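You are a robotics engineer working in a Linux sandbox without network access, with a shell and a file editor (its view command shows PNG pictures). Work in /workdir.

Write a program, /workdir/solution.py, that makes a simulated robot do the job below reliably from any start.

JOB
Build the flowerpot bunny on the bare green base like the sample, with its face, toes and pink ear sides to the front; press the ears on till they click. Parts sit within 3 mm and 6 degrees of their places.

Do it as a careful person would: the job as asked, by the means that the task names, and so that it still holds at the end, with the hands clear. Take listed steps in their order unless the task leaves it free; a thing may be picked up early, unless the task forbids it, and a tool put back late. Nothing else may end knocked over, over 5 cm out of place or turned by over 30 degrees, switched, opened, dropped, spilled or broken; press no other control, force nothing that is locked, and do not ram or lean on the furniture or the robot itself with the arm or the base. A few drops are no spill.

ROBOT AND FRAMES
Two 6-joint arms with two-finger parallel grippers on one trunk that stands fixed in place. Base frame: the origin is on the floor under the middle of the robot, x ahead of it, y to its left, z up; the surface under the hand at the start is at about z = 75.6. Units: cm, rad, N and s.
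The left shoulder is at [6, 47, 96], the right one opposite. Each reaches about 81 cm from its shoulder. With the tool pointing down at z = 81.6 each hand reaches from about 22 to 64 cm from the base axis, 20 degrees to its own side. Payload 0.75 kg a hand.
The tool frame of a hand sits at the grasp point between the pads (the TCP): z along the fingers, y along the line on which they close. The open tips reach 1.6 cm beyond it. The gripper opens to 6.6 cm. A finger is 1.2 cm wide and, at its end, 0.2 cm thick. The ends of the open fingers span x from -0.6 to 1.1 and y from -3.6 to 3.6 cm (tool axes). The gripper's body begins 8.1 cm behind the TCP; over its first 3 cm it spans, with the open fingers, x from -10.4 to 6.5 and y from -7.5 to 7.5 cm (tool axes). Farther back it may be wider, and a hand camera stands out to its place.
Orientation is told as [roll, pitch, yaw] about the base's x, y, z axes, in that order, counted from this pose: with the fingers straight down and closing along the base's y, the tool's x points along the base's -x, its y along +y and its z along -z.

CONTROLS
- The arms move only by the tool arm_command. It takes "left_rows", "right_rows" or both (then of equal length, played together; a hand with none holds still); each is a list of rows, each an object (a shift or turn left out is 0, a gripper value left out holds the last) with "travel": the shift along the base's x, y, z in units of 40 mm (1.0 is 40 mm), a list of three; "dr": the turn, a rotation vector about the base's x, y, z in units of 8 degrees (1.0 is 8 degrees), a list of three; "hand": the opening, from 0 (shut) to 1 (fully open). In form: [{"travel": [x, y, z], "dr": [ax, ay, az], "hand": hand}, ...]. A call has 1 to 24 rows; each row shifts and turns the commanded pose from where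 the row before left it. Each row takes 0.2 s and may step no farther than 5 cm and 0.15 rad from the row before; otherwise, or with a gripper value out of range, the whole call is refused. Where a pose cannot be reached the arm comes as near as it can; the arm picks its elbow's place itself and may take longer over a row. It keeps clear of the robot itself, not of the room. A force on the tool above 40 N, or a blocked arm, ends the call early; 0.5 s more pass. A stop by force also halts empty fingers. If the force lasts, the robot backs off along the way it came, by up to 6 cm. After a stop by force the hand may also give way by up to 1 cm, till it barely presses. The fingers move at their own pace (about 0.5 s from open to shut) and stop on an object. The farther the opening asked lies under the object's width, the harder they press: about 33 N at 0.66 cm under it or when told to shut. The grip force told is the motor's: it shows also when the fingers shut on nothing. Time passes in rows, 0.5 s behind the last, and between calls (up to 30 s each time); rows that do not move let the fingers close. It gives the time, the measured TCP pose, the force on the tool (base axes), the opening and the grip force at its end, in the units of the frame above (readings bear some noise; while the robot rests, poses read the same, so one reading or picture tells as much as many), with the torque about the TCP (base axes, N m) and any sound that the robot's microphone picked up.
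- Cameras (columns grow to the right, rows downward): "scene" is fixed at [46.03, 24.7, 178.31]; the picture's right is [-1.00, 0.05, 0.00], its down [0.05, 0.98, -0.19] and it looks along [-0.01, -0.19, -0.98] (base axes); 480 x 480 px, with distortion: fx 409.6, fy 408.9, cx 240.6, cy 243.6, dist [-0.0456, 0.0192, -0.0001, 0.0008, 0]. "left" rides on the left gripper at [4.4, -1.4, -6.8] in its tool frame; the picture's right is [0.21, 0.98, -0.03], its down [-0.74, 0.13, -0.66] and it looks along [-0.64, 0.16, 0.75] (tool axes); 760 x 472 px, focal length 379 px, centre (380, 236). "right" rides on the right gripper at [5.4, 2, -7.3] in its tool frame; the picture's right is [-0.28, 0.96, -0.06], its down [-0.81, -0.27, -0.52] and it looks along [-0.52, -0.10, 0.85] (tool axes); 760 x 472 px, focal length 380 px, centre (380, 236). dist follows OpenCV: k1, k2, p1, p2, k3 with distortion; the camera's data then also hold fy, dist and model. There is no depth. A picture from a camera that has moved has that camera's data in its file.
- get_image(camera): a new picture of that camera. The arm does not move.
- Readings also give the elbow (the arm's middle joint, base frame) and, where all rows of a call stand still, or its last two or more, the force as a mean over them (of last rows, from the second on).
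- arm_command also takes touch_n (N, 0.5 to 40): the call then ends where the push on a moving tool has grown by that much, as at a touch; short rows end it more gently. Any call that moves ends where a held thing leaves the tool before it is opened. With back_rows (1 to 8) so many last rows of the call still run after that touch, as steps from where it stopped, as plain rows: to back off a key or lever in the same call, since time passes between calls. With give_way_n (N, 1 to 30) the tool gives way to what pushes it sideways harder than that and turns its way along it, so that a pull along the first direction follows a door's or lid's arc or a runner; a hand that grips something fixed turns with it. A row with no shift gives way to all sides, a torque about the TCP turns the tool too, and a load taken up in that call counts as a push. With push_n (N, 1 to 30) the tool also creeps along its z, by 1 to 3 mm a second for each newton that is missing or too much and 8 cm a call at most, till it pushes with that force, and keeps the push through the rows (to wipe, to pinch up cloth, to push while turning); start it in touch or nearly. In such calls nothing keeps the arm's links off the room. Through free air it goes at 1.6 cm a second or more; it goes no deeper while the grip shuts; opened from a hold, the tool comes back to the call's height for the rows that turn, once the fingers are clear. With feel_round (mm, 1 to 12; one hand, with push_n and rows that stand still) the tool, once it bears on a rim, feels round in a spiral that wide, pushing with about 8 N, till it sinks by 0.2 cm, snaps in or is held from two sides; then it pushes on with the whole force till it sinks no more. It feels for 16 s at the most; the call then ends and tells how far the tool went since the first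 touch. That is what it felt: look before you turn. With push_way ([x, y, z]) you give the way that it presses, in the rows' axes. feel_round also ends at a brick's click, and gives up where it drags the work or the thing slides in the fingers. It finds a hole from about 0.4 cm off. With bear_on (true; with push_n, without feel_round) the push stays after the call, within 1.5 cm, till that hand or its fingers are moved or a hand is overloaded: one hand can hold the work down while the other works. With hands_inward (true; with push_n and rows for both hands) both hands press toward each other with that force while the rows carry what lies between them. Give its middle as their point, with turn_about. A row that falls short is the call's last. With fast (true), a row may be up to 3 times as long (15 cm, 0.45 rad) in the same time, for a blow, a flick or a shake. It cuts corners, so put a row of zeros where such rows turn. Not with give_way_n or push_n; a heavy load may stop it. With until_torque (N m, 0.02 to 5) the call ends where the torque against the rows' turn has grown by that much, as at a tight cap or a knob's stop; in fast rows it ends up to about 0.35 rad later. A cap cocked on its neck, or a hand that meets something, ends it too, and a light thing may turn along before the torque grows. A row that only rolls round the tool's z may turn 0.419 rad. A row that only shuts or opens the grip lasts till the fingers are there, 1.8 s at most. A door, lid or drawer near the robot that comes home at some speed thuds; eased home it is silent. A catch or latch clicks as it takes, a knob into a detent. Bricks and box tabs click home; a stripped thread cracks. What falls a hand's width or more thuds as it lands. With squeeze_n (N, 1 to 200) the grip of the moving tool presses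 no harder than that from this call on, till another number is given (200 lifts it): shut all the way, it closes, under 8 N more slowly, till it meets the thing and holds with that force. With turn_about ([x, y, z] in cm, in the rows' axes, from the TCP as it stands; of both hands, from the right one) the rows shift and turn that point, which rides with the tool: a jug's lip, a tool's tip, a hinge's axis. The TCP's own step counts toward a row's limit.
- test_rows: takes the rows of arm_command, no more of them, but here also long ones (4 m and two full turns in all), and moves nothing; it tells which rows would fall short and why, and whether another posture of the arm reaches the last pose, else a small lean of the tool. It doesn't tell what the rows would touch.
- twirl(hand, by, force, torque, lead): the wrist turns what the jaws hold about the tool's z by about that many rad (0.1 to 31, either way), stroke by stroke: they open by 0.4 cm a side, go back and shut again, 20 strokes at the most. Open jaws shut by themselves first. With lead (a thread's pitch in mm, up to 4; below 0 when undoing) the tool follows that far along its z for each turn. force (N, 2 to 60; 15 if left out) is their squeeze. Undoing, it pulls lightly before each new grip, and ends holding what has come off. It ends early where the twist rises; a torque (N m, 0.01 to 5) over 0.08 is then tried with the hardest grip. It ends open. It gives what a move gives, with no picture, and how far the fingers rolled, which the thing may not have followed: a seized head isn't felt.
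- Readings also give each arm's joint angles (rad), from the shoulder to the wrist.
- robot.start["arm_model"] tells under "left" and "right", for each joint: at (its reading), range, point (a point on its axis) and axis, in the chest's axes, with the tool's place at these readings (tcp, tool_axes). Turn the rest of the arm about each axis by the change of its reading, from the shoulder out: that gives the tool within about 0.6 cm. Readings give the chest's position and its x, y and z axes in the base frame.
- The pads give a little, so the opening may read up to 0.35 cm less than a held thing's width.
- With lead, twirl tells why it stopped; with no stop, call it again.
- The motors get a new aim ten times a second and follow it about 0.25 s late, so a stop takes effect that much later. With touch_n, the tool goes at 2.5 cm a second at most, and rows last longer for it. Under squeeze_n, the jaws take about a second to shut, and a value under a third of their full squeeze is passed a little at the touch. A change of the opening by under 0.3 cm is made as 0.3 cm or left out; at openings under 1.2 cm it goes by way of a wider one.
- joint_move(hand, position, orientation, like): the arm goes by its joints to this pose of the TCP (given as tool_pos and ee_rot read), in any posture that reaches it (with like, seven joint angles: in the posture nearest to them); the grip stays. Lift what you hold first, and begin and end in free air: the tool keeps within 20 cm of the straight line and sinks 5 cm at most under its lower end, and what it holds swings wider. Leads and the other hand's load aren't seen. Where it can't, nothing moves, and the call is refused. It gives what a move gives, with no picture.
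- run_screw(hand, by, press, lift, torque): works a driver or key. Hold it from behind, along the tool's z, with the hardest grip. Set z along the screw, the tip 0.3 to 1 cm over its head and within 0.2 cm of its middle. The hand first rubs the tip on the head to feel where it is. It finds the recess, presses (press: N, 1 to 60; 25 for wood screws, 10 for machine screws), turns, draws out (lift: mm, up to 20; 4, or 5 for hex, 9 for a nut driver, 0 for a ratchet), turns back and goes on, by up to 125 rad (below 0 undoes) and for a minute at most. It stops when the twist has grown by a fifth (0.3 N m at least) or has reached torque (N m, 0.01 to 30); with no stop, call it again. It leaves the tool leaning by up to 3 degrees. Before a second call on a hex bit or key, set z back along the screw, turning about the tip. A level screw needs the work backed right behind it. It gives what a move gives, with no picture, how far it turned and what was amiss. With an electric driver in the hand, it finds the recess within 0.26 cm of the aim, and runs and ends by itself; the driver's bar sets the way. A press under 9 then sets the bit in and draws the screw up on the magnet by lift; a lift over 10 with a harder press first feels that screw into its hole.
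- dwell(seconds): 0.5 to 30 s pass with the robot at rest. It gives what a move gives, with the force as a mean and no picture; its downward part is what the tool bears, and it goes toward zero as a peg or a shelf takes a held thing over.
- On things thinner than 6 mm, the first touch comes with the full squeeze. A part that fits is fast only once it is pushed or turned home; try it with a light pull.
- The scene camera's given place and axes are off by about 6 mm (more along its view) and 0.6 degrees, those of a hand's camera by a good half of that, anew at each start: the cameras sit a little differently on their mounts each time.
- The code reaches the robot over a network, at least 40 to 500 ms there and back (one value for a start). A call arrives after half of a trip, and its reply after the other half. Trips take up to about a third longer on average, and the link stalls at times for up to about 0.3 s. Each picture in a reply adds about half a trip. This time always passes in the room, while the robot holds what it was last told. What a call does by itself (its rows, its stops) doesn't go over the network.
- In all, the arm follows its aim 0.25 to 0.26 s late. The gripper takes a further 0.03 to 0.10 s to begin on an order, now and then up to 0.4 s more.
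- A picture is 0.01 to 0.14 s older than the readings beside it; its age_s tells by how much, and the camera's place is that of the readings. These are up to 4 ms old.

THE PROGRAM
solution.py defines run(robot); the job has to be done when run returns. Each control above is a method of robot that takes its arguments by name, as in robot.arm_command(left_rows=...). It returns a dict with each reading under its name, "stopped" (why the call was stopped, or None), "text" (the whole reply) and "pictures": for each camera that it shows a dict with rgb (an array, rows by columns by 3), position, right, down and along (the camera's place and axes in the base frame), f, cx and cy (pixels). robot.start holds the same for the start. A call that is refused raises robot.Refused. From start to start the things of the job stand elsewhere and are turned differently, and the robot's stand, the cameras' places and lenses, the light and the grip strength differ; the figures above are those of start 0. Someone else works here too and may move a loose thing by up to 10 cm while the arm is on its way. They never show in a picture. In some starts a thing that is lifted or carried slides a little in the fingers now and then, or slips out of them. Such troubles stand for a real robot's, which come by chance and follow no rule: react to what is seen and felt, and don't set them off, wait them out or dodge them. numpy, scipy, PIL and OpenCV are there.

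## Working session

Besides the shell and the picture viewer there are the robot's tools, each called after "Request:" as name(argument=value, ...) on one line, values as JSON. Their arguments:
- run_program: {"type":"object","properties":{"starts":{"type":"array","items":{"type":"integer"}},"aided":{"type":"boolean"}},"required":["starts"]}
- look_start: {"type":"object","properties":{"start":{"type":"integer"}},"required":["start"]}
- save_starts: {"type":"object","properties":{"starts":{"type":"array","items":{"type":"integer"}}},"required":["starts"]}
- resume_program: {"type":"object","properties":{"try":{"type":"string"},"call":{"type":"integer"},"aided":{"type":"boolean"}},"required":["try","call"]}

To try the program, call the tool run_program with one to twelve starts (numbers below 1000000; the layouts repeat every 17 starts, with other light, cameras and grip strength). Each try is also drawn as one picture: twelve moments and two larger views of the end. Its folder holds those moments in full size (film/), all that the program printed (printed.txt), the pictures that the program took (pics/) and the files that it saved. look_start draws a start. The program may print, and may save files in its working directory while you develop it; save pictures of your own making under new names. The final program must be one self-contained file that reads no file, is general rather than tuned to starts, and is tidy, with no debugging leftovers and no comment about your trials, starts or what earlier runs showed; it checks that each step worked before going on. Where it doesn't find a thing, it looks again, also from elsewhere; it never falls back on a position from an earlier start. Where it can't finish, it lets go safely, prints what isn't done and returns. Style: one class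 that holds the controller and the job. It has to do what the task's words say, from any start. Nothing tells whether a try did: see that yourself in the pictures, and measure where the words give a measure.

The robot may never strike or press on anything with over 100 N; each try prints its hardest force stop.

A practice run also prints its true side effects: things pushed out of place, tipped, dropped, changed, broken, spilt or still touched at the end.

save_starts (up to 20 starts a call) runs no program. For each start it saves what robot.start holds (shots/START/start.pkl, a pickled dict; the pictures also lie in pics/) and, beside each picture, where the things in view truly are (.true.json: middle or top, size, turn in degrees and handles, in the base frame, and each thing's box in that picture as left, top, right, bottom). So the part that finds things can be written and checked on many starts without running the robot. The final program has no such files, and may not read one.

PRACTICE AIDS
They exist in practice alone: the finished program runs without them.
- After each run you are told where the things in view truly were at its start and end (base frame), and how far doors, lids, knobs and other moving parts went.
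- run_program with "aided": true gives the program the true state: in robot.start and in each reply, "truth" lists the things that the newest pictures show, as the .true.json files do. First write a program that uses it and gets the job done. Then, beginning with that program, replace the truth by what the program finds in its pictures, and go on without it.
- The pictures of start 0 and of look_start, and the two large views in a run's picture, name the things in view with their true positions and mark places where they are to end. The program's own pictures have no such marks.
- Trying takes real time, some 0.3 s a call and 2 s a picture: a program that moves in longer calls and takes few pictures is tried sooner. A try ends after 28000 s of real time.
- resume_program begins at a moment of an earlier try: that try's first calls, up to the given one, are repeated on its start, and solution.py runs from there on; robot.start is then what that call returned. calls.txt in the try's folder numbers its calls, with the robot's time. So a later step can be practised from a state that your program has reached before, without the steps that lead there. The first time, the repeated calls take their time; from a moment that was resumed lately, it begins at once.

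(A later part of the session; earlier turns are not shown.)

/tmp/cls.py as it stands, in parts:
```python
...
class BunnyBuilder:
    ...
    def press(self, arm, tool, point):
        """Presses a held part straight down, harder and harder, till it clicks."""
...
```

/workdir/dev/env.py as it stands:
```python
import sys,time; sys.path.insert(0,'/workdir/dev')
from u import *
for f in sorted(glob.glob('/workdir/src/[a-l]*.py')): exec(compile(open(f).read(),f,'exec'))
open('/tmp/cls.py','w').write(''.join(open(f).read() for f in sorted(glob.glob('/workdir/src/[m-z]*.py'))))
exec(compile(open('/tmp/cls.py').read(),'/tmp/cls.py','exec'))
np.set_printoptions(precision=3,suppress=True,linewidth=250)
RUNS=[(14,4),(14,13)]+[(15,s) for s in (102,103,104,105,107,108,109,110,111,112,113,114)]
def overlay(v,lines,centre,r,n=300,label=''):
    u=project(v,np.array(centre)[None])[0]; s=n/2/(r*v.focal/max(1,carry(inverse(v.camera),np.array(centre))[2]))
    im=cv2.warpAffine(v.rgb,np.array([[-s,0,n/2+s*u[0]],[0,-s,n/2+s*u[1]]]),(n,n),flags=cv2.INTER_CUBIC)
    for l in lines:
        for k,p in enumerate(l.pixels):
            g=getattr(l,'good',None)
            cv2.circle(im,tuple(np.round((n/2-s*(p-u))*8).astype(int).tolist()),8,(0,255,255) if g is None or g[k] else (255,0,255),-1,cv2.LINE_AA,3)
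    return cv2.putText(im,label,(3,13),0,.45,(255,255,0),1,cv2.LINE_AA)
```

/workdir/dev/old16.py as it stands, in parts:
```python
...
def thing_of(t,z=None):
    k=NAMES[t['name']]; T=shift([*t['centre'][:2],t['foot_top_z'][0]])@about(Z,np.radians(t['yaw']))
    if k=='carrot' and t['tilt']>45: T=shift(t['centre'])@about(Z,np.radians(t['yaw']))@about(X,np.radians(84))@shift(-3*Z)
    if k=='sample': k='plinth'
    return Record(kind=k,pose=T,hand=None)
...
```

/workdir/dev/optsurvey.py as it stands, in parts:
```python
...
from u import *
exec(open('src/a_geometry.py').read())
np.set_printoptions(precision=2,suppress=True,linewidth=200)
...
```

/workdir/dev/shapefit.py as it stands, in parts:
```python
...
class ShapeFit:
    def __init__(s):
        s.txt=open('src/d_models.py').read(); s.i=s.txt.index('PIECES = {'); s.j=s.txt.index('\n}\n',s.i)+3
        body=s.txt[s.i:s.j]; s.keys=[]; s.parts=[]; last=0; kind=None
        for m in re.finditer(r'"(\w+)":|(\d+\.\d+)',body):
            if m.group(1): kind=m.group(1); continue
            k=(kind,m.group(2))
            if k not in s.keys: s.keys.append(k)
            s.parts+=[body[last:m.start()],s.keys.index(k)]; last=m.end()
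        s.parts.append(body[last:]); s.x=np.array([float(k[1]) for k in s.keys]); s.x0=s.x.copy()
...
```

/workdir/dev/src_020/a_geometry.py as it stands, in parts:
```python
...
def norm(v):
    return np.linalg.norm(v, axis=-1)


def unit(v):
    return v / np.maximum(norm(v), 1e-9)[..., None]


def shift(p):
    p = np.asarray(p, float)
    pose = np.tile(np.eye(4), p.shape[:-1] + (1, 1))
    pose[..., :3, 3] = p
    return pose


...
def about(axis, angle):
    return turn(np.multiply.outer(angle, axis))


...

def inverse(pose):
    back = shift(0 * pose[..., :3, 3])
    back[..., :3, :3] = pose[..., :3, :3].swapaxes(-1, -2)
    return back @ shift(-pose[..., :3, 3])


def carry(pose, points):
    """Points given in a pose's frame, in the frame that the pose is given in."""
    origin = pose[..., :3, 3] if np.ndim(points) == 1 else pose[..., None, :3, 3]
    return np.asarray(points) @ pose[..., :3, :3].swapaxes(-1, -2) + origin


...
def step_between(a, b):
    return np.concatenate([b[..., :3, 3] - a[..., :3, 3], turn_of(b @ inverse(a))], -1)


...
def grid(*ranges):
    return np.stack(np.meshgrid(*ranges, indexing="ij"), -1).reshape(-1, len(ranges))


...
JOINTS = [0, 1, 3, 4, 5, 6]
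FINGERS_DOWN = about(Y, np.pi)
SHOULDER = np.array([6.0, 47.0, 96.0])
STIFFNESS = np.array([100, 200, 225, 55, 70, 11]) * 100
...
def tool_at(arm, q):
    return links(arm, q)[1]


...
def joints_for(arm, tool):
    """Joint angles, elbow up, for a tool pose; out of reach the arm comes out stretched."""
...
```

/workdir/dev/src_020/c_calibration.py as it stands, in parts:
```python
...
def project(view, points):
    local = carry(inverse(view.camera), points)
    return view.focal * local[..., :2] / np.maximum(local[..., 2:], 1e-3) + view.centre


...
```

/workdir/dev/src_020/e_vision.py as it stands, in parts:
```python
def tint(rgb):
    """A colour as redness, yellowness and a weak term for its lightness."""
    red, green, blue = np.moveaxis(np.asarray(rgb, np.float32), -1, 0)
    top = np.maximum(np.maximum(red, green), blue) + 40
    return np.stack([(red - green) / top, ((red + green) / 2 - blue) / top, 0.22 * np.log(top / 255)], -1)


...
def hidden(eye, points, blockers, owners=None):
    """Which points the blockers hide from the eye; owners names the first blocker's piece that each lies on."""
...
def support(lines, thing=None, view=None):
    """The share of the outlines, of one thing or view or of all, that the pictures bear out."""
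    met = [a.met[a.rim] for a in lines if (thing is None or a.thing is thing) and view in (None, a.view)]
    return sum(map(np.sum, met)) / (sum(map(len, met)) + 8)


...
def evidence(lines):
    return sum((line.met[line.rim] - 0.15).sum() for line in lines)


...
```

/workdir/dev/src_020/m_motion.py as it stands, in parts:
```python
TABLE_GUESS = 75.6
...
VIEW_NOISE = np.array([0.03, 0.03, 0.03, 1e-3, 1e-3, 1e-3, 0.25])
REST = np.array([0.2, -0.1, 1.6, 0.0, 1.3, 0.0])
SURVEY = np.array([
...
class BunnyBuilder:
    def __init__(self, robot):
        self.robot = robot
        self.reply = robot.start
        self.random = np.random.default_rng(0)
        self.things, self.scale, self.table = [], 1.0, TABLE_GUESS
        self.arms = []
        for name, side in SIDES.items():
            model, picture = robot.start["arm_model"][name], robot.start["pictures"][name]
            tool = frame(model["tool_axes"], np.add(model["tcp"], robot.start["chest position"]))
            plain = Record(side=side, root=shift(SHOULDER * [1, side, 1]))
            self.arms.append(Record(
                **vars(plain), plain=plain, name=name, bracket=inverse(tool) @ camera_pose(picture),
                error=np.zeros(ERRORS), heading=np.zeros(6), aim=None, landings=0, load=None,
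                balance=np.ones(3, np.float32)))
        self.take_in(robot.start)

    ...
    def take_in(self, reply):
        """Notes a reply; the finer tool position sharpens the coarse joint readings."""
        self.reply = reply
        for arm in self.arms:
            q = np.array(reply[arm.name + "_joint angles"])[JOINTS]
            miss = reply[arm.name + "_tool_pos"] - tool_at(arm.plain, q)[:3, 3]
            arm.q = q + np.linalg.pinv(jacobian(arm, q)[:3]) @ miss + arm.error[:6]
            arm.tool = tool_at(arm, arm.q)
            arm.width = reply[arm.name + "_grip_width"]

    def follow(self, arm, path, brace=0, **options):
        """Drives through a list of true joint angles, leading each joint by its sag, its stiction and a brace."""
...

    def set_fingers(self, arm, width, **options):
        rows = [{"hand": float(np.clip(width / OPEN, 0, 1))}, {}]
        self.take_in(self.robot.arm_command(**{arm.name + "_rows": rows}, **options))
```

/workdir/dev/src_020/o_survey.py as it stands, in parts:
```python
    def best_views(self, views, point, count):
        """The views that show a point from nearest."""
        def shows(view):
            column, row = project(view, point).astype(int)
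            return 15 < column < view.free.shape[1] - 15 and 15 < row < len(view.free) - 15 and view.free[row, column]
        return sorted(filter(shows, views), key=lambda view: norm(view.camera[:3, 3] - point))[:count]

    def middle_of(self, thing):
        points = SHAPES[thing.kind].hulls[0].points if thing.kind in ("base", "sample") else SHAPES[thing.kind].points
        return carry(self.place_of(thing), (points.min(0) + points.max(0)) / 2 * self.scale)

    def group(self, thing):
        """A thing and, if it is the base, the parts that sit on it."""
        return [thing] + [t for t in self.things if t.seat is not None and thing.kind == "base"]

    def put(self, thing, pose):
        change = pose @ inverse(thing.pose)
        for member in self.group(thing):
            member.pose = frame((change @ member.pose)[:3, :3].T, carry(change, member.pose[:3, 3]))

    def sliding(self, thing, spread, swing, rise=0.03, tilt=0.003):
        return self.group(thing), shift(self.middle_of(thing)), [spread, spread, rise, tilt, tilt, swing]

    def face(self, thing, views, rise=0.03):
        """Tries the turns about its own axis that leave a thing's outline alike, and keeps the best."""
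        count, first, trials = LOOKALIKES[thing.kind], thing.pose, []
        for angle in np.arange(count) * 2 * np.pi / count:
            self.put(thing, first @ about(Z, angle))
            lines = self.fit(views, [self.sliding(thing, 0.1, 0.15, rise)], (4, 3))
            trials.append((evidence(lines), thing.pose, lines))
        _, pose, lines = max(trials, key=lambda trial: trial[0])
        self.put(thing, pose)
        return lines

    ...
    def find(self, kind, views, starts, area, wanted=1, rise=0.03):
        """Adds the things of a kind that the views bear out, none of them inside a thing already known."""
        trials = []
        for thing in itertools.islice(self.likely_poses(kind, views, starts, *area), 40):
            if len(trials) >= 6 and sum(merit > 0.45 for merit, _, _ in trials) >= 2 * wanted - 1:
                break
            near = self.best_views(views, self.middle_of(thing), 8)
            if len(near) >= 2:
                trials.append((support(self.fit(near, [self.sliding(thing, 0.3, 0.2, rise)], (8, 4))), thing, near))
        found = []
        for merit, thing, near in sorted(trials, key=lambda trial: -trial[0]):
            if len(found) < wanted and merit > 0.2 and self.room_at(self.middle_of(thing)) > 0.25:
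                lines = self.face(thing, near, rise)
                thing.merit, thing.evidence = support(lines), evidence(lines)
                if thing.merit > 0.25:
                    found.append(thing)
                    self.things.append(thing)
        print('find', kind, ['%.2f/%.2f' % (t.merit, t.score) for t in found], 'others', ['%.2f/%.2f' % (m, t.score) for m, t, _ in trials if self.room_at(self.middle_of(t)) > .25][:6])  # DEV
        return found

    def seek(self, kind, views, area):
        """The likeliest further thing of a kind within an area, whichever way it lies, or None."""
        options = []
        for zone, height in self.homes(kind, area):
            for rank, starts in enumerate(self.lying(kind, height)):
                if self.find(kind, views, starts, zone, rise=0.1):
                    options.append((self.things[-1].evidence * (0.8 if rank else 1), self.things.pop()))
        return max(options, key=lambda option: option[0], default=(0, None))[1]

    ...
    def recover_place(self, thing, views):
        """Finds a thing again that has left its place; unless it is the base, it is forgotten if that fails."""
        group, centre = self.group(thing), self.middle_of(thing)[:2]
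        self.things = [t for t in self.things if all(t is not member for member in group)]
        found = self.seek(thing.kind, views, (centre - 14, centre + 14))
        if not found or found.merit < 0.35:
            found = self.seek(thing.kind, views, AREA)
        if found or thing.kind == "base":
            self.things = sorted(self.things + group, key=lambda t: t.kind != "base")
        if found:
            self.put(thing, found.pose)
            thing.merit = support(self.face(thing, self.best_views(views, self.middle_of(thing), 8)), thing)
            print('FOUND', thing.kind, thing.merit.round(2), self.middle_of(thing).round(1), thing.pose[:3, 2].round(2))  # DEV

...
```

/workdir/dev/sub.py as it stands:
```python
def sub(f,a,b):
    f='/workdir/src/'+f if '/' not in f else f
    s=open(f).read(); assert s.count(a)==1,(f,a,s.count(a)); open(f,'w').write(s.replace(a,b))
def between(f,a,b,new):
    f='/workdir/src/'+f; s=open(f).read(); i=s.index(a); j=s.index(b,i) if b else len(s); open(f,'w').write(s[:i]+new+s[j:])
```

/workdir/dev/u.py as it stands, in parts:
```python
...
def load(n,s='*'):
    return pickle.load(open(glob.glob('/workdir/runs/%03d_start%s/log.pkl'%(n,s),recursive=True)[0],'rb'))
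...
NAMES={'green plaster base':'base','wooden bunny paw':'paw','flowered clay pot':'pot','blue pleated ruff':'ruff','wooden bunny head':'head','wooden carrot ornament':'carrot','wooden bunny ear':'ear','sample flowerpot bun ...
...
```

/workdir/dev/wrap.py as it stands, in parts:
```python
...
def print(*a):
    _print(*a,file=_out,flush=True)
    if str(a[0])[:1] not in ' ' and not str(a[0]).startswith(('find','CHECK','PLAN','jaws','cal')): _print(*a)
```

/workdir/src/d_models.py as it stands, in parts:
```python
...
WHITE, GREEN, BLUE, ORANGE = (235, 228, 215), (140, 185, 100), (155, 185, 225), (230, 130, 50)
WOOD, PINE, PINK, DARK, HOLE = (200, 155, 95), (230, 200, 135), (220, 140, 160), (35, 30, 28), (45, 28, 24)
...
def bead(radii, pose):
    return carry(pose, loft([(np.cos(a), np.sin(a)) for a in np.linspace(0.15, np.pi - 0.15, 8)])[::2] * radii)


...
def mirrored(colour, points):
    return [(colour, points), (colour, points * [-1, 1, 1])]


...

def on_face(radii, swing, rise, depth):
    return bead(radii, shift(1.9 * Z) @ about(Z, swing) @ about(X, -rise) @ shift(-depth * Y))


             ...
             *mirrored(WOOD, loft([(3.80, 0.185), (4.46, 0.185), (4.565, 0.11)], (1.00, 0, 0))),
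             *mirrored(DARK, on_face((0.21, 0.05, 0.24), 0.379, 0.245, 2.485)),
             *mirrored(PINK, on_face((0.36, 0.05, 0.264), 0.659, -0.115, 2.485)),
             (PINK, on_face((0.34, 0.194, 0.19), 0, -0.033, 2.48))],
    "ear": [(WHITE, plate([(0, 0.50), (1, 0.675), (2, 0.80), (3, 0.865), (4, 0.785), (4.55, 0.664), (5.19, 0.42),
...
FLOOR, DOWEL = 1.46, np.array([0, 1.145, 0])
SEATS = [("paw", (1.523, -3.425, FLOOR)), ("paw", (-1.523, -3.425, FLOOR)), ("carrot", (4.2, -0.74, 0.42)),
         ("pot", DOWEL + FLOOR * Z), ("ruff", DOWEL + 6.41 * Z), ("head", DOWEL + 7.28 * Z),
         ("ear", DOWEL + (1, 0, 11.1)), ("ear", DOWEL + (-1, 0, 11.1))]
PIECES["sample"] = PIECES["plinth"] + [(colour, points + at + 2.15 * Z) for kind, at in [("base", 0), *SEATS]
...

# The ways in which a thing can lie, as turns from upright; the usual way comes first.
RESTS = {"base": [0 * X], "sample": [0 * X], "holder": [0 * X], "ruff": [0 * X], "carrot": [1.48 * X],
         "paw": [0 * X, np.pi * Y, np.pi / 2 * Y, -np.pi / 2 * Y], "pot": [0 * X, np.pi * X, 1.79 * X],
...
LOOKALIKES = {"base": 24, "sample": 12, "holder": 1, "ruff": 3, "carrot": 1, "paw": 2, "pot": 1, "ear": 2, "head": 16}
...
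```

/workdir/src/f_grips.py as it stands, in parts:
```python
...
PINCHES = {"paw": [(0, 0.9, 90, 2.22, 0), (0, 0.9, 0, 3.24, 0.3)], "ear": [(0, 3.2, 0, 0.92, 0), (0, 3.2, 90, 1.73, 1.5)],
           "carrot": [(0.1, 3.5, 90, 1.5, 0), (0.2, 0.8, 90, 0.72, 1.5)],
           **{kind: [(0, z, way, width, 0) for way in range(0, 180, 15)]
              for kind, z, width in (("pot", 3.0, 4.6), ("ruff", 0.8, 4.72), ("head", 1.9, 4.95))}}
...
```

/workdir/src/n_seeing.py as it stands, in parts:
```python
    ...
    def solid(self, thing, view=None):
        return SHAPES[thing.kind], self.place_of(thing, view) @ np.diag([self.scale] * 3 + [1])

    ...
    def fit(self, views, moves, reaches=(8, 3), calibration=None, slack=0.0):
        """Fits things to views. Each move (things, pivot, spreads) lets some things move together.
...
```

View /workdir/v/a.png

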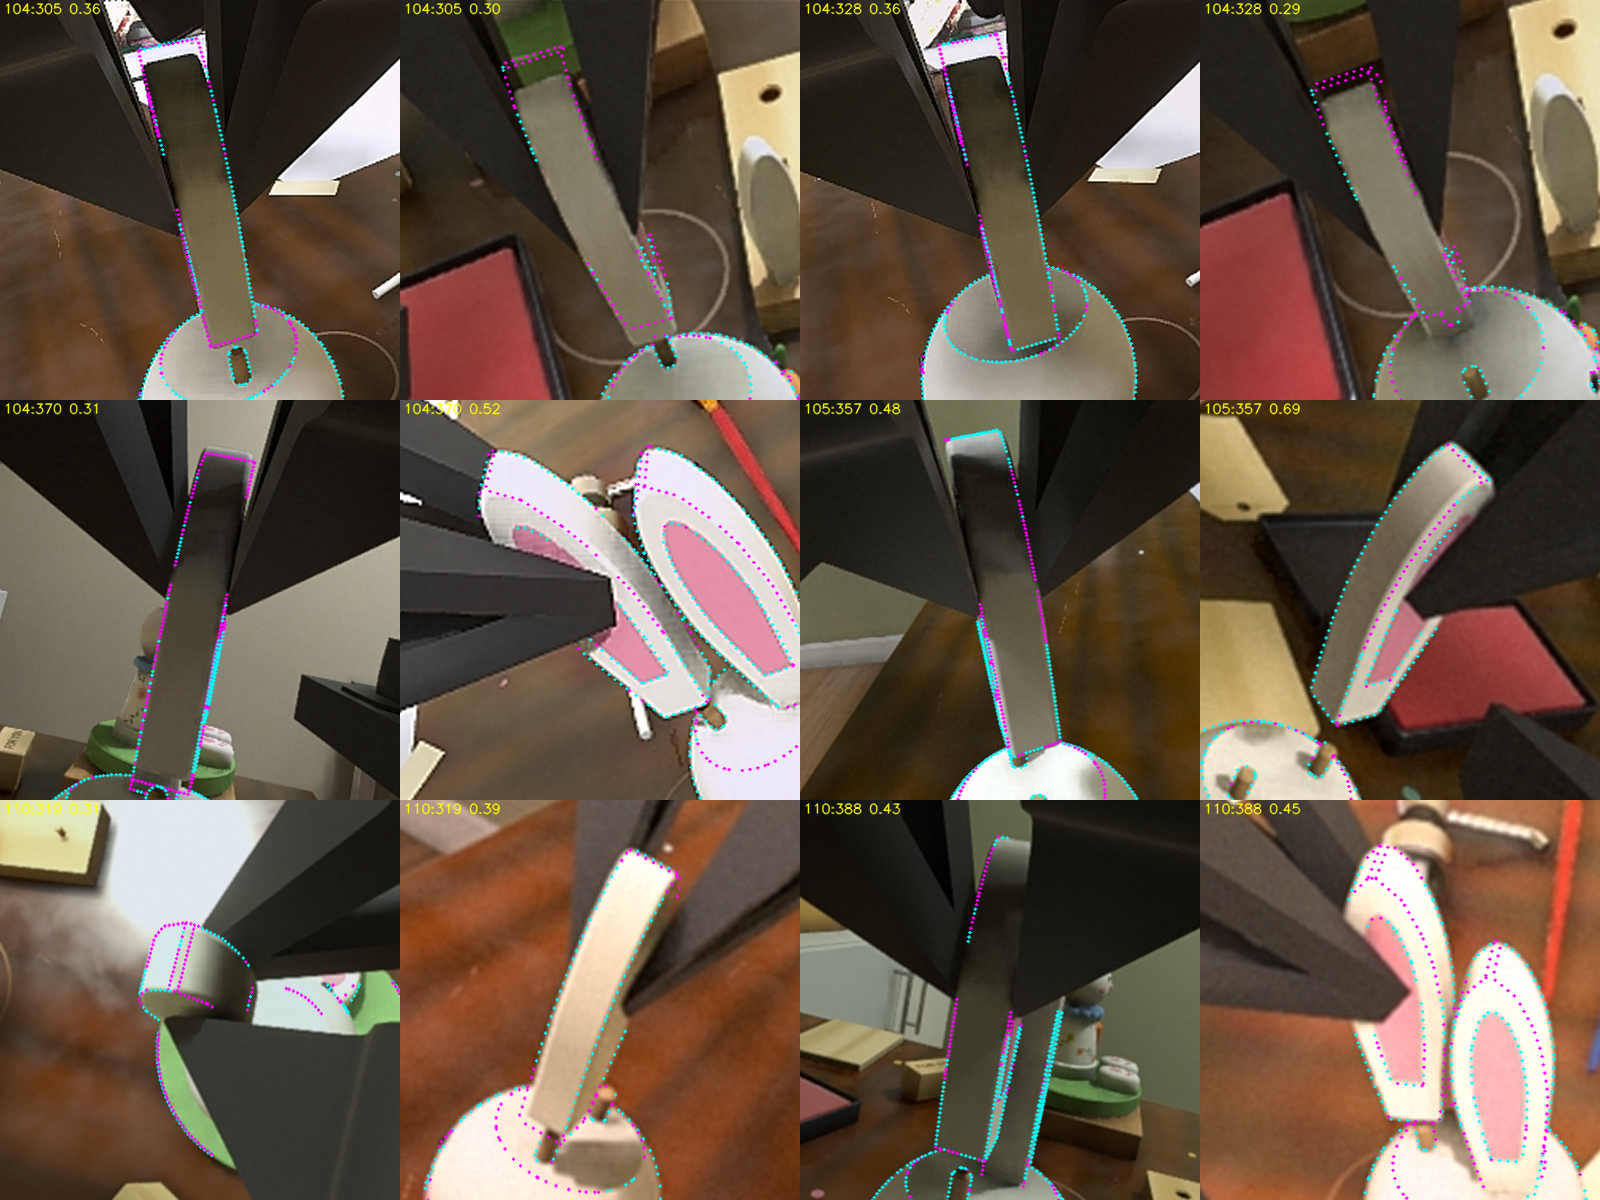

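```bash
cd /workdir && python3 - <<'E'
exec(open('dev/sub.py').read())
# models
sub('d_models.py','''def on_face(radii, swing, rise, depth):
    return bead(radii, shift(1.9 * Z) @ about(Z, swing) @ about(X, -rise) @ shift(-depth * Y))
''','''def on_face(swing, rise, depth=2.485):
    return shift(1.9 * Z) @ about(Z, swing) @ about(X, -rise) @ shift(-depth * Y)
''')
sub('d_models.py','''             *mirrored(DARK, on_face((0.21, 0.05, 0.24), 0.379, 0.245, 2.485)),
             *mirrored(PINK, on_face((0.36, 0.05, 0.264), 0.659, -0.115, 2.485)),
             (PINK, on_face((0.34, 0.194, 0.19), 0, -0.033, 2.48))],''','''             *mirrored(DARK, bead((0.21, 0.05, 0.24), on_face(0.379, 0.245))),
             *mirrored(PINK, bead((0.36, 0.05, 0.264), on_face(0.659, -0.115))),
             (PINK, bead((0.34, 0.194, 0.19), on_face(0, -0.033)))],''')
sub('d_models.py','''
# The ways in which a thing can lie''','''# The paint that tells front from back: its colour, the way it faces, spots that bear it and plain spots beside them.
MARKS = {"head": (DARK, -Y, on_face([0.38, -0.38], 0.245)[:, :3, 3], on_face([0.1, -0.1], 0.3)[:, :3, 3]),
         "ear": (PINK, -Y, grid([0], [-0.48], [1.6, 4.2]), grid([0], [-0.48], [0.5, 5.15])),
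         "paw": (PINK, Z, grid([0.479, -0.479], [-0.611], [1.42]), grid([0.45, -0.45], [0.95], [1.42]))}

# The ways in which a thing can lie''')
sub('d_models.py','("carrot", (4.2, -0.74, 0.42))','("carrot", (4.2, -0.74, 0.46))')
sub('d_models.py','DOWEL + 7.28 * Z','DOWEL + 7.26 * Z')
sub('d_models.py','("ear", DOWEL + (1, 0, 11.1)), ("ear", DOWEL + (-1, 0, 11.1))','("ear", DOWEL + (1, 0, 11.08)), ("ear", DOWEL + (-1, 0, 11.08))')
sub('a_geometry.py','''def inverse(pose):''','''def yaw_of(pose):
    return np.arctan2(pose[1, 0], pose[0, 0])


def inverse(pose):''')
sub('a_geometry.py','FINGERS_DOWN = about(Y, np.pi)\n','')
# motion
sub('m_motion.py','''REST = np.array(''','''SLACK = 0.12  # how far the two arms may disagree about a place
# Ever wider searches for a thing: the doubt about its pose, the reaches in pixels and the handicap.
SEARCHES = ((0.5, (4, 3), 0), (1, (16, 6, 3), 0.04), (3.5, (45, 16, 6, 3), 0.1))
REST = np.array(''')
sub('m_motion.py','''self.things, self.scale, self.table = [], 1.0, TABLE_GUESS''','''self.things, self.scale, self.table, self.clicks = [], 1.0, TABLE_GUESS, 0''')
sub('m_motion.py','''        self.reply = reply
''','''        self.reply = reply
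        self.clicks += any(sound in str(reply.get("heard")) for sound in ("click", "snap"))
''')
sub('m_motion.py','''    def set_fingers(''','''    def press(self, arm, tool, point, force):
        """Bears straight down with a point of the tool, through the give of the joints."""
        q = joints_for(arm, shift(-0.2 * Z) @ tool)
        heights = carry(tool_at(arm, q + 1e-5 * np.eye(7, 6)), point)[:, 2]
        self.follow(arm, [q, q], force * (heights[6] - heights[:6]) / 1e-5 / STIFFNESS)
        print('  PRESS', force, step_between(tool, arm.tool).round(3), self.reply[arm.name + '_contact_force'])  # DEV

    def set_fingers(''')
# seeing
sub('n_seeing.py','''    def best_views(''','''    def refit(self, thing, views, move):
        """Fits a thing near its believed pose, or farther off where that is clearly better; move takes a doubt."""
        before, trials = thing.pose, []
        for doubt, reaches, handicap in SEARCHES:
            self.put(thing, before)
            lines = self.fit(views, [move(doubt)], reaches)
            trials.append((support(lines) - handicap, thing.pose, lines))
        _, pose, lines = max(trials, key=lambda trial: trial[0])
        self.put(thing, pose)
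        return lines

    def paint_shown(self, thing, views):
        """How clearly the views show a thing's front paint where its pose puts it; below 0 where it is missing."""
        if thing.kind not in MARKS:
            return 0
        colour, facing, painted, plain = MARKS[thing.kind]
        contrast, total = tint(colour) - tint(WHITE), 0
        for view, pair in itertools.product(views, zip(painted, plain)):
            pose, eye = self.solid(thing, view)[1], view.camera[:3, 3]
            points = carry(pose, pair)
            pixels = project(view, points)
            others = [(*self.solid(other, view), 0.1) for other in self.things if other is not thing]
            if (unit(eye - points[0]) @ pose[:3, :3] @ facing > 0.25 and (abs(pixels - view.centre) < view.centre).all()
                    and not hidden(eye, points, view.blockers + others).any()):
                tints = [tint(cv2.getRectSubPix(view.rgb, (1, 1), tuple(at))[0, 0] * view.arm.balance) for at in pixels]
                total += np.clip((tints[0] - tints[1]) @ contrast / (contrast @ contrast) / 0.25 - 1, -1, 1)
        return total

    def best_views(''')
# survey
between('o_survey.py','    def group(self','    def put(self','''    def group(self, thing):
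        """A thing with the parts that sit on it."""
        riders = {"base": PINCHES, "head": ["ear"]}.get(thing.kind, [])
        return [thing] + sorted((t for t in self.things if t.seat is not None and t.kind in riders), key=lambda t: t.seat)

''')
sub('o_survey.py','''        count, first, trials = LOOKALIKES[thing.kind], thing.pose, []
''','''        count, first, trials = LOOKALIKES[thing.kind], thing.pose, []
        views = self.best_views(views, self.middle_of(thing), 16)
''')
sub('o_survey.py','''            lines = self.fit(views, [self.sliding(thing, 0.1, 0.15, rise)], (4, 3))
            trials.append((evidence(lines), thing.pose, lines))
''','''            lines = self.fit(views[:8], [self.sliding(thing, 0.1, 0.15, rise)], (4, 3))
            trials.append((evidence(lines) + 4 * self.paint_shown(thing, views), thing.pose, lines))
''')
sub('o_survey.py','lines = self.face(thing, near, rise)','lines = self.face(thing, views, rise)')
sub('o_survey.py','''sum(merit > 0.45 for merit, _, _ in trials)''','''sum(merit > 0.45 for merit, _ in trials)''')
sub('o_survey.py','''(8, 4))), thing, near))''','''(8, 4))), thing))''')
sub('o_survey.py','''for merit, thing, near in sorted(''','''for merit, thing in sorted(''')
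sub('o_survey.py','''for m, t, _ in trials''','''for m, t in trials''')
sub('o_survey.py','''support(self.face(thing, self.best_views(views, self.middle_of(thing), 8)), thing)''','''support(self.face(thing, views), thing)''')
sub('o_survey.py','(0.8 if rank else 1)','(0.9 if rank else 1)')
E
cat dev/t_find.py dev/all_find.sh; ls /tmp/stock_*
```

```text
exec(open('dev/env.py').read()); exec(open('dev/old16.py').read())
np.set_printoptions(legacy='1.25'); SC=pickle.load(open('dev/scales.pkl','rb'))
for r in eval(sys.argv[1]):
    b,V,P=surveyed(*r)

    V=[b.register(v) for v in V]; t0=time.time(); b.take_stock(V); o=[]; D=[]
    for t in [thing_of(t) for t in b.robot.start['truth'] if t['name'] in NAMES]:
        k=t.kind.replace('plinth','sample'); d=min([step_between(t.pose,x.pose) for x in b.things if x.kind==k]+[np.full(6,99)],key=lambda d:norm(d[:3]))
        if k!='carrot': D.append(d[:3])
        o.append('%s %.2f/%.0f'%(k[:3],norm(d[:3]),np.degrees(d[5])*(k not in('pot','ruff','holder'))))
    print('==',r[1],'t %.0f'%(time.time()-t0),'scale %.3f'%(b.scale/SC[r[1]%17]),np.median(D,0).round(2),np.std(D,0).round(2),*o,flush=True)
    for v in V: v.rims.clear()
    pickle.dump((b,V),open(f'/tmp/stock_{r[1]}.pkl','wb'))
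(OMP_NUM_THREADS=1 python3 dev/t_find.py "RUNS[0::2]" > /tmp/o1 2>&1 &  OMP_NUM_THREADS=1 python3 dev/t_find.py "RUNS[1::2]" > /tmp/o2 2>&1; wait); grep -h '==\|Error' /tmp/o1 /tmp/o2 | cut -c1-8,26-; for k in holder carrot ear; do cat /tmp/o1 /tmp/o2 | grep "find $k" | tr -d "',[]" | sed 's/0\././g; s/find [a-z]*//; s/\(others [^ ]* [^ ]*\).*/\1/; s/others/x/' | tr '\n' '|'; echo; done
/tmp/stock_102.pkl
/tmp/stock_103.pkl
/tmp/stock_104.pkl
/tmp/stock_105.pkl
/tmp/stock_107.pkl
/tmp/stock_108.pkl
/tmp/stock_109.pkl
/tmp/stock_110.pkl
/tmp/stock_111.pkl
/tmp/stock_112.pkl
/tmp/stock_113.pkl
/tmp/stock_114.pkl
/tmp/stock_13.pkl
/tmp/stock_4.pklTraceback (most recent call last):
  File "<stdin>", line 48, in <module>
  File "<string>", line 3, in sub
AssertionError: ('/workdir/src/n_seeing.py', '    def best_views(', 0)
```

```bash
cd /workdir && python3 - <<'E'
exec(open('dev/sub.py').read())
sub('o_survey.py','''    def best_views(''','''    def refit(self, thing, views, move):
        """Fits a thing near its believed pose, or farther off where that is clearly better; move takes a doubt."""
        before, trials = thing.pose, []
        for doubt, reaches, handicap in SEARCHES:
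            self.put(thing, before)
            lines = self.fit(views, [move(doubt)], reaches)
            trials.append((support(lines) - handicap, thing.pose, lines))
        _, pose, lines = max(trials, key=lambda trial: trial[0])
        self.put(thing, pose)
        return lines

    def paint_shown(self, thing, views):
        """How clearly the views show a thing's front paint where its pose puts it; below 0 where it is missing."""
        if thing.kind not in MARKS:
            return 0
        colour, facing, painted, plain = MARKS[thing.kind]
        contrast, shares = tint(colour) - tint(WHITE), []
        for view, pair in itertools.product(views, zip(painted, plain)):
            pose, eye = self.solid(thing, view)[1], view.camera[:3, 3]
            points = carry(pose, pair)
            pixels = project(view, points)
            others = [(*self.solid(other, view), 0.1) for other in self.things if other is not thing]
            if (unit(eye - points[0]) @ pose[:3, :3] @ facing > 0.25 and (abs(pixels - view.centre) < view.centre).all()
                    and not hidden(eye, points, view.blockers + others).any()):
                tints = [tint(cv2.getRectSubPix(view.rgb, (1, 1), tuple(at))[0, 0] * view.arm.balance) for at in pixels]
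                shares.append((tints[0] - tints[1]) @ contrast / (contrast @ contrast))
        self.total = shares  # DEV
        return np.clip(np.divide(shares, 0.2) - 1, -1, 1).sum()

    def best_views(''')
# survey
between('o_survey.py','    def group(self','    def put(self','''    def group(self, thing):
        """A thing with the parts that sit on it."""
        riders = {"base": PINCHES, "head": ["ear"]}.get(thing.kind, [])
        return [thing] + sorted((t for t in self.things if t.seat is not None and t.kind in riders), key=lambda t: t.seat)

''')
sub('o_survey.py','''        count, first, trials = LOOKALIKES[thing.kind], thing.pose, []
''','''        count, first, trials = LOOKALIKES[thing.kind], thing.pose, []
        views = self.best_views(views, self.middle_of(thing), 16)
''')
sub('o_survey.py','''            lines = self.fit(views, [self.sliding(thing, 0.1, 0.15, rise)], (4, 3))
            trials.append((evidence(lines), thing.pose, lines))
''','''            lines = self.fit(views[:8], [self.sliding(thing, 0.1, 0.15, rise)], (4, 3))
            trials.append((evidence(lines) + 4 * self.paint_shown(thing, views), thing.pose, lines))
''')
sub('o_survey.py','lines = self.face(thing, near, rise)','lines = self.face(thing, views, rise)')
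sub('o_survey.py','''sum(merit > 0.45 for merit, _, _ in trials)''','''sum(merit > 0.45 for merit, _ in trials)''')
sub('o_survey.py','''(8, 4))), thing, near))''','''(8, 4))), thing))''')
sub('o_survey.py','''for merit, thing, near in sorted(''','''for merit, thing in sorted(''')
sub('o_survey.py','''for m, t, _ in trials''','''for m, t in trials''')
sub('o_survey.py','''support(self.face(thing, self.best_views(views, self.middle_of(thing), 8)), thing)''','''support(self.face(thing, views), thing)''')
sub('o_survey.py','(0.8 if rank else 1)','(0.9 if rank else 1)')
E
cat > dev/t4.py <<'E'
exec(open('dev/env.py').read()); exec(open('dev/old16.py').read())
for r in RUNS:
    b,V=pickle.load(open(f'/tmp/stock_{r[1]}.pkl','rb')); o=[]
    TR=[thing_of(t) for t in b.robot.start['truth'] if t['name'] in NAMES]
    for t in b.things:
        if t.kind in MARKS:
            tr=min([x for x in TR if x.kind==t.kind],key=lambda x:norm(x.pose[:3,3]-t.pose[:3,3]))
            if abs(yaw_of(inverse(tr.pose)@t.pose))>1.5: t.pose=t.pose@about(Z,np.pi); o.append('*')
            W=b.best_views(V,b.middle_of(t),16)
            a=b.paint_shown(t,W); sa=b.total; t.pose=t.pose@about(Z,np.pi); c=b.paint_shown(t,W); sc=b.total
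            o.append('%s %.0f/%d(%.2f) %.0f/%d(%.2f) |'%(t.kind[:2],a,len(sa),np.median(sa or [0]),c,len(sc),np.median(sc or [0])))
    print(r[1],*o)
E
OMP_NUM_THREADS=1 python3 dev/t4.py
```

```text
4 he 1/2(0.31) -10/10(0.00) | pa -17/30(0.04) -27/30(0.01) | pa -6/23(0.11) -22/23(-0.01) | ea 0/0(0.00) -2/2(-0.03) | ea 0/0(0.00) -7/7(-0.06) |
13 he 13/13(0.76) 0/0(0.00) | pa 5/20(0.29) -17/20(0.02) | pa 1/10(0.23) -7/10(0.05) | ea 0/0(0.00) -11/12(0.00) | ea 7/7(0.88) -11/12(-0.01) |
102 he 0/0(0.00) -8/10(0.01) | pa 6/14(0.31) -11/14(0.01) | pa 2/22(0.19) -17/22(0.03) | ea 5/5(0.68) -2/2(0.04) | ea 2/2(0.68) 0/0(0.00) |
103 he 5/8(0.34) -2/4(0.07) | pa -4/21(0.14) -18/20(0.00) | pa 1/20(0.22) -16/20(0.03) | ea 6/6(0.82) -12/14(-0.02) | ea 13/13(0.79) -5/6(-0.02) |
104 he 0/0(0.00) -16/18(0.03) | pa 9/24(0.35) -20/24(0.01) | pa 4/24(0.24) -19/24(0.03) | ea 6/6(0.95) -7/8(-0.01) | ea 2/2(0.84) 0/0(0.00) |
105 he 20/20(0.64) -2/2(-0.03) | pa 18/22(0.53) -13/21(0.07) | pa 18/27(0.49) -16/28(0.08) | ea 7/7(0.82) -7/8(-0.00) | ea 0/0(0.00) -7/9(0.04) |
107 he 18/18(0.76) 0/0(0.00) | pa -3/22(0.14) -18/22(0.03) | pa -9/22(0.07) -20/22(0.01) | ea 2/2(0.73) -11/12(-0.02) | ea 2/2(0.47) -10/12(0.02) |
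108 he 8/8(0.56) -4/4(-0.05) | pa 2/28(0.19) -23/28(0.01) | pa 2/22(0.25) -17/22(0.03) | ea 0/0(0.00) -13/13(-0.02) | ea 1/1(0.42) -4/5(-0.01) |
109 he 19/20(0.68) 0/0(0.00) | pa -14/23(0.03) -22/23(-0.00) | pa 3/20(0.23) -19/20(-0.00) | ea 14/14(0.71) -2/2(-0.02) | ea 1/1(0.78) -6/8(0.03) |
110 he 3/4(0.45) -4/6(0.02) | pa 13/22(0.38) -16/22(0.04) | pa -2/20(0.17) -14/21(0.04) | ea 6/6(0.88) -8/10(0.02) | ea 10/10(0.78) -3/4(0.01) |
111 he 3/4(0.42) 0/0(0.00) | pa 2/23(0.25) -19/23(-0.00) | pa 0/22(0.22) -20/22(-0.00) | ea 3/3(0.84) 0/0(0.00) | ea 2/2(0.72) -7/8(-0.01) |
112 he 4/4(0.78) -3/4(-0.00) | pa 16/21(0.48) -18/21(-0.00) | pa 7/20(0.34) -13/20(0.06) | ea 11/11(0.89) -4/4(-0.03) | ea 4/4(0.97) -4/4(-0.01) |
113 he 1/2(0.30) 0/0(0.00) | pa -11/25(0.04) -23/28(0.00) | pa 8/22(0.37) -18/22(0.02) | ea 4/4(0.75) -1/2(0.10) | ea 12/12(0.69) -4/6(0.02) |
114 he 9/10(0.58) -4/4(-0.00) | pa 18/24(0.47) -15/24(0.07) | pa 9/14(0.55) -10/14(0.04) | ea 4/4(0.74) -8/8(-0.01) | ea 6/6(0.76) -1/2(0.07) |
```

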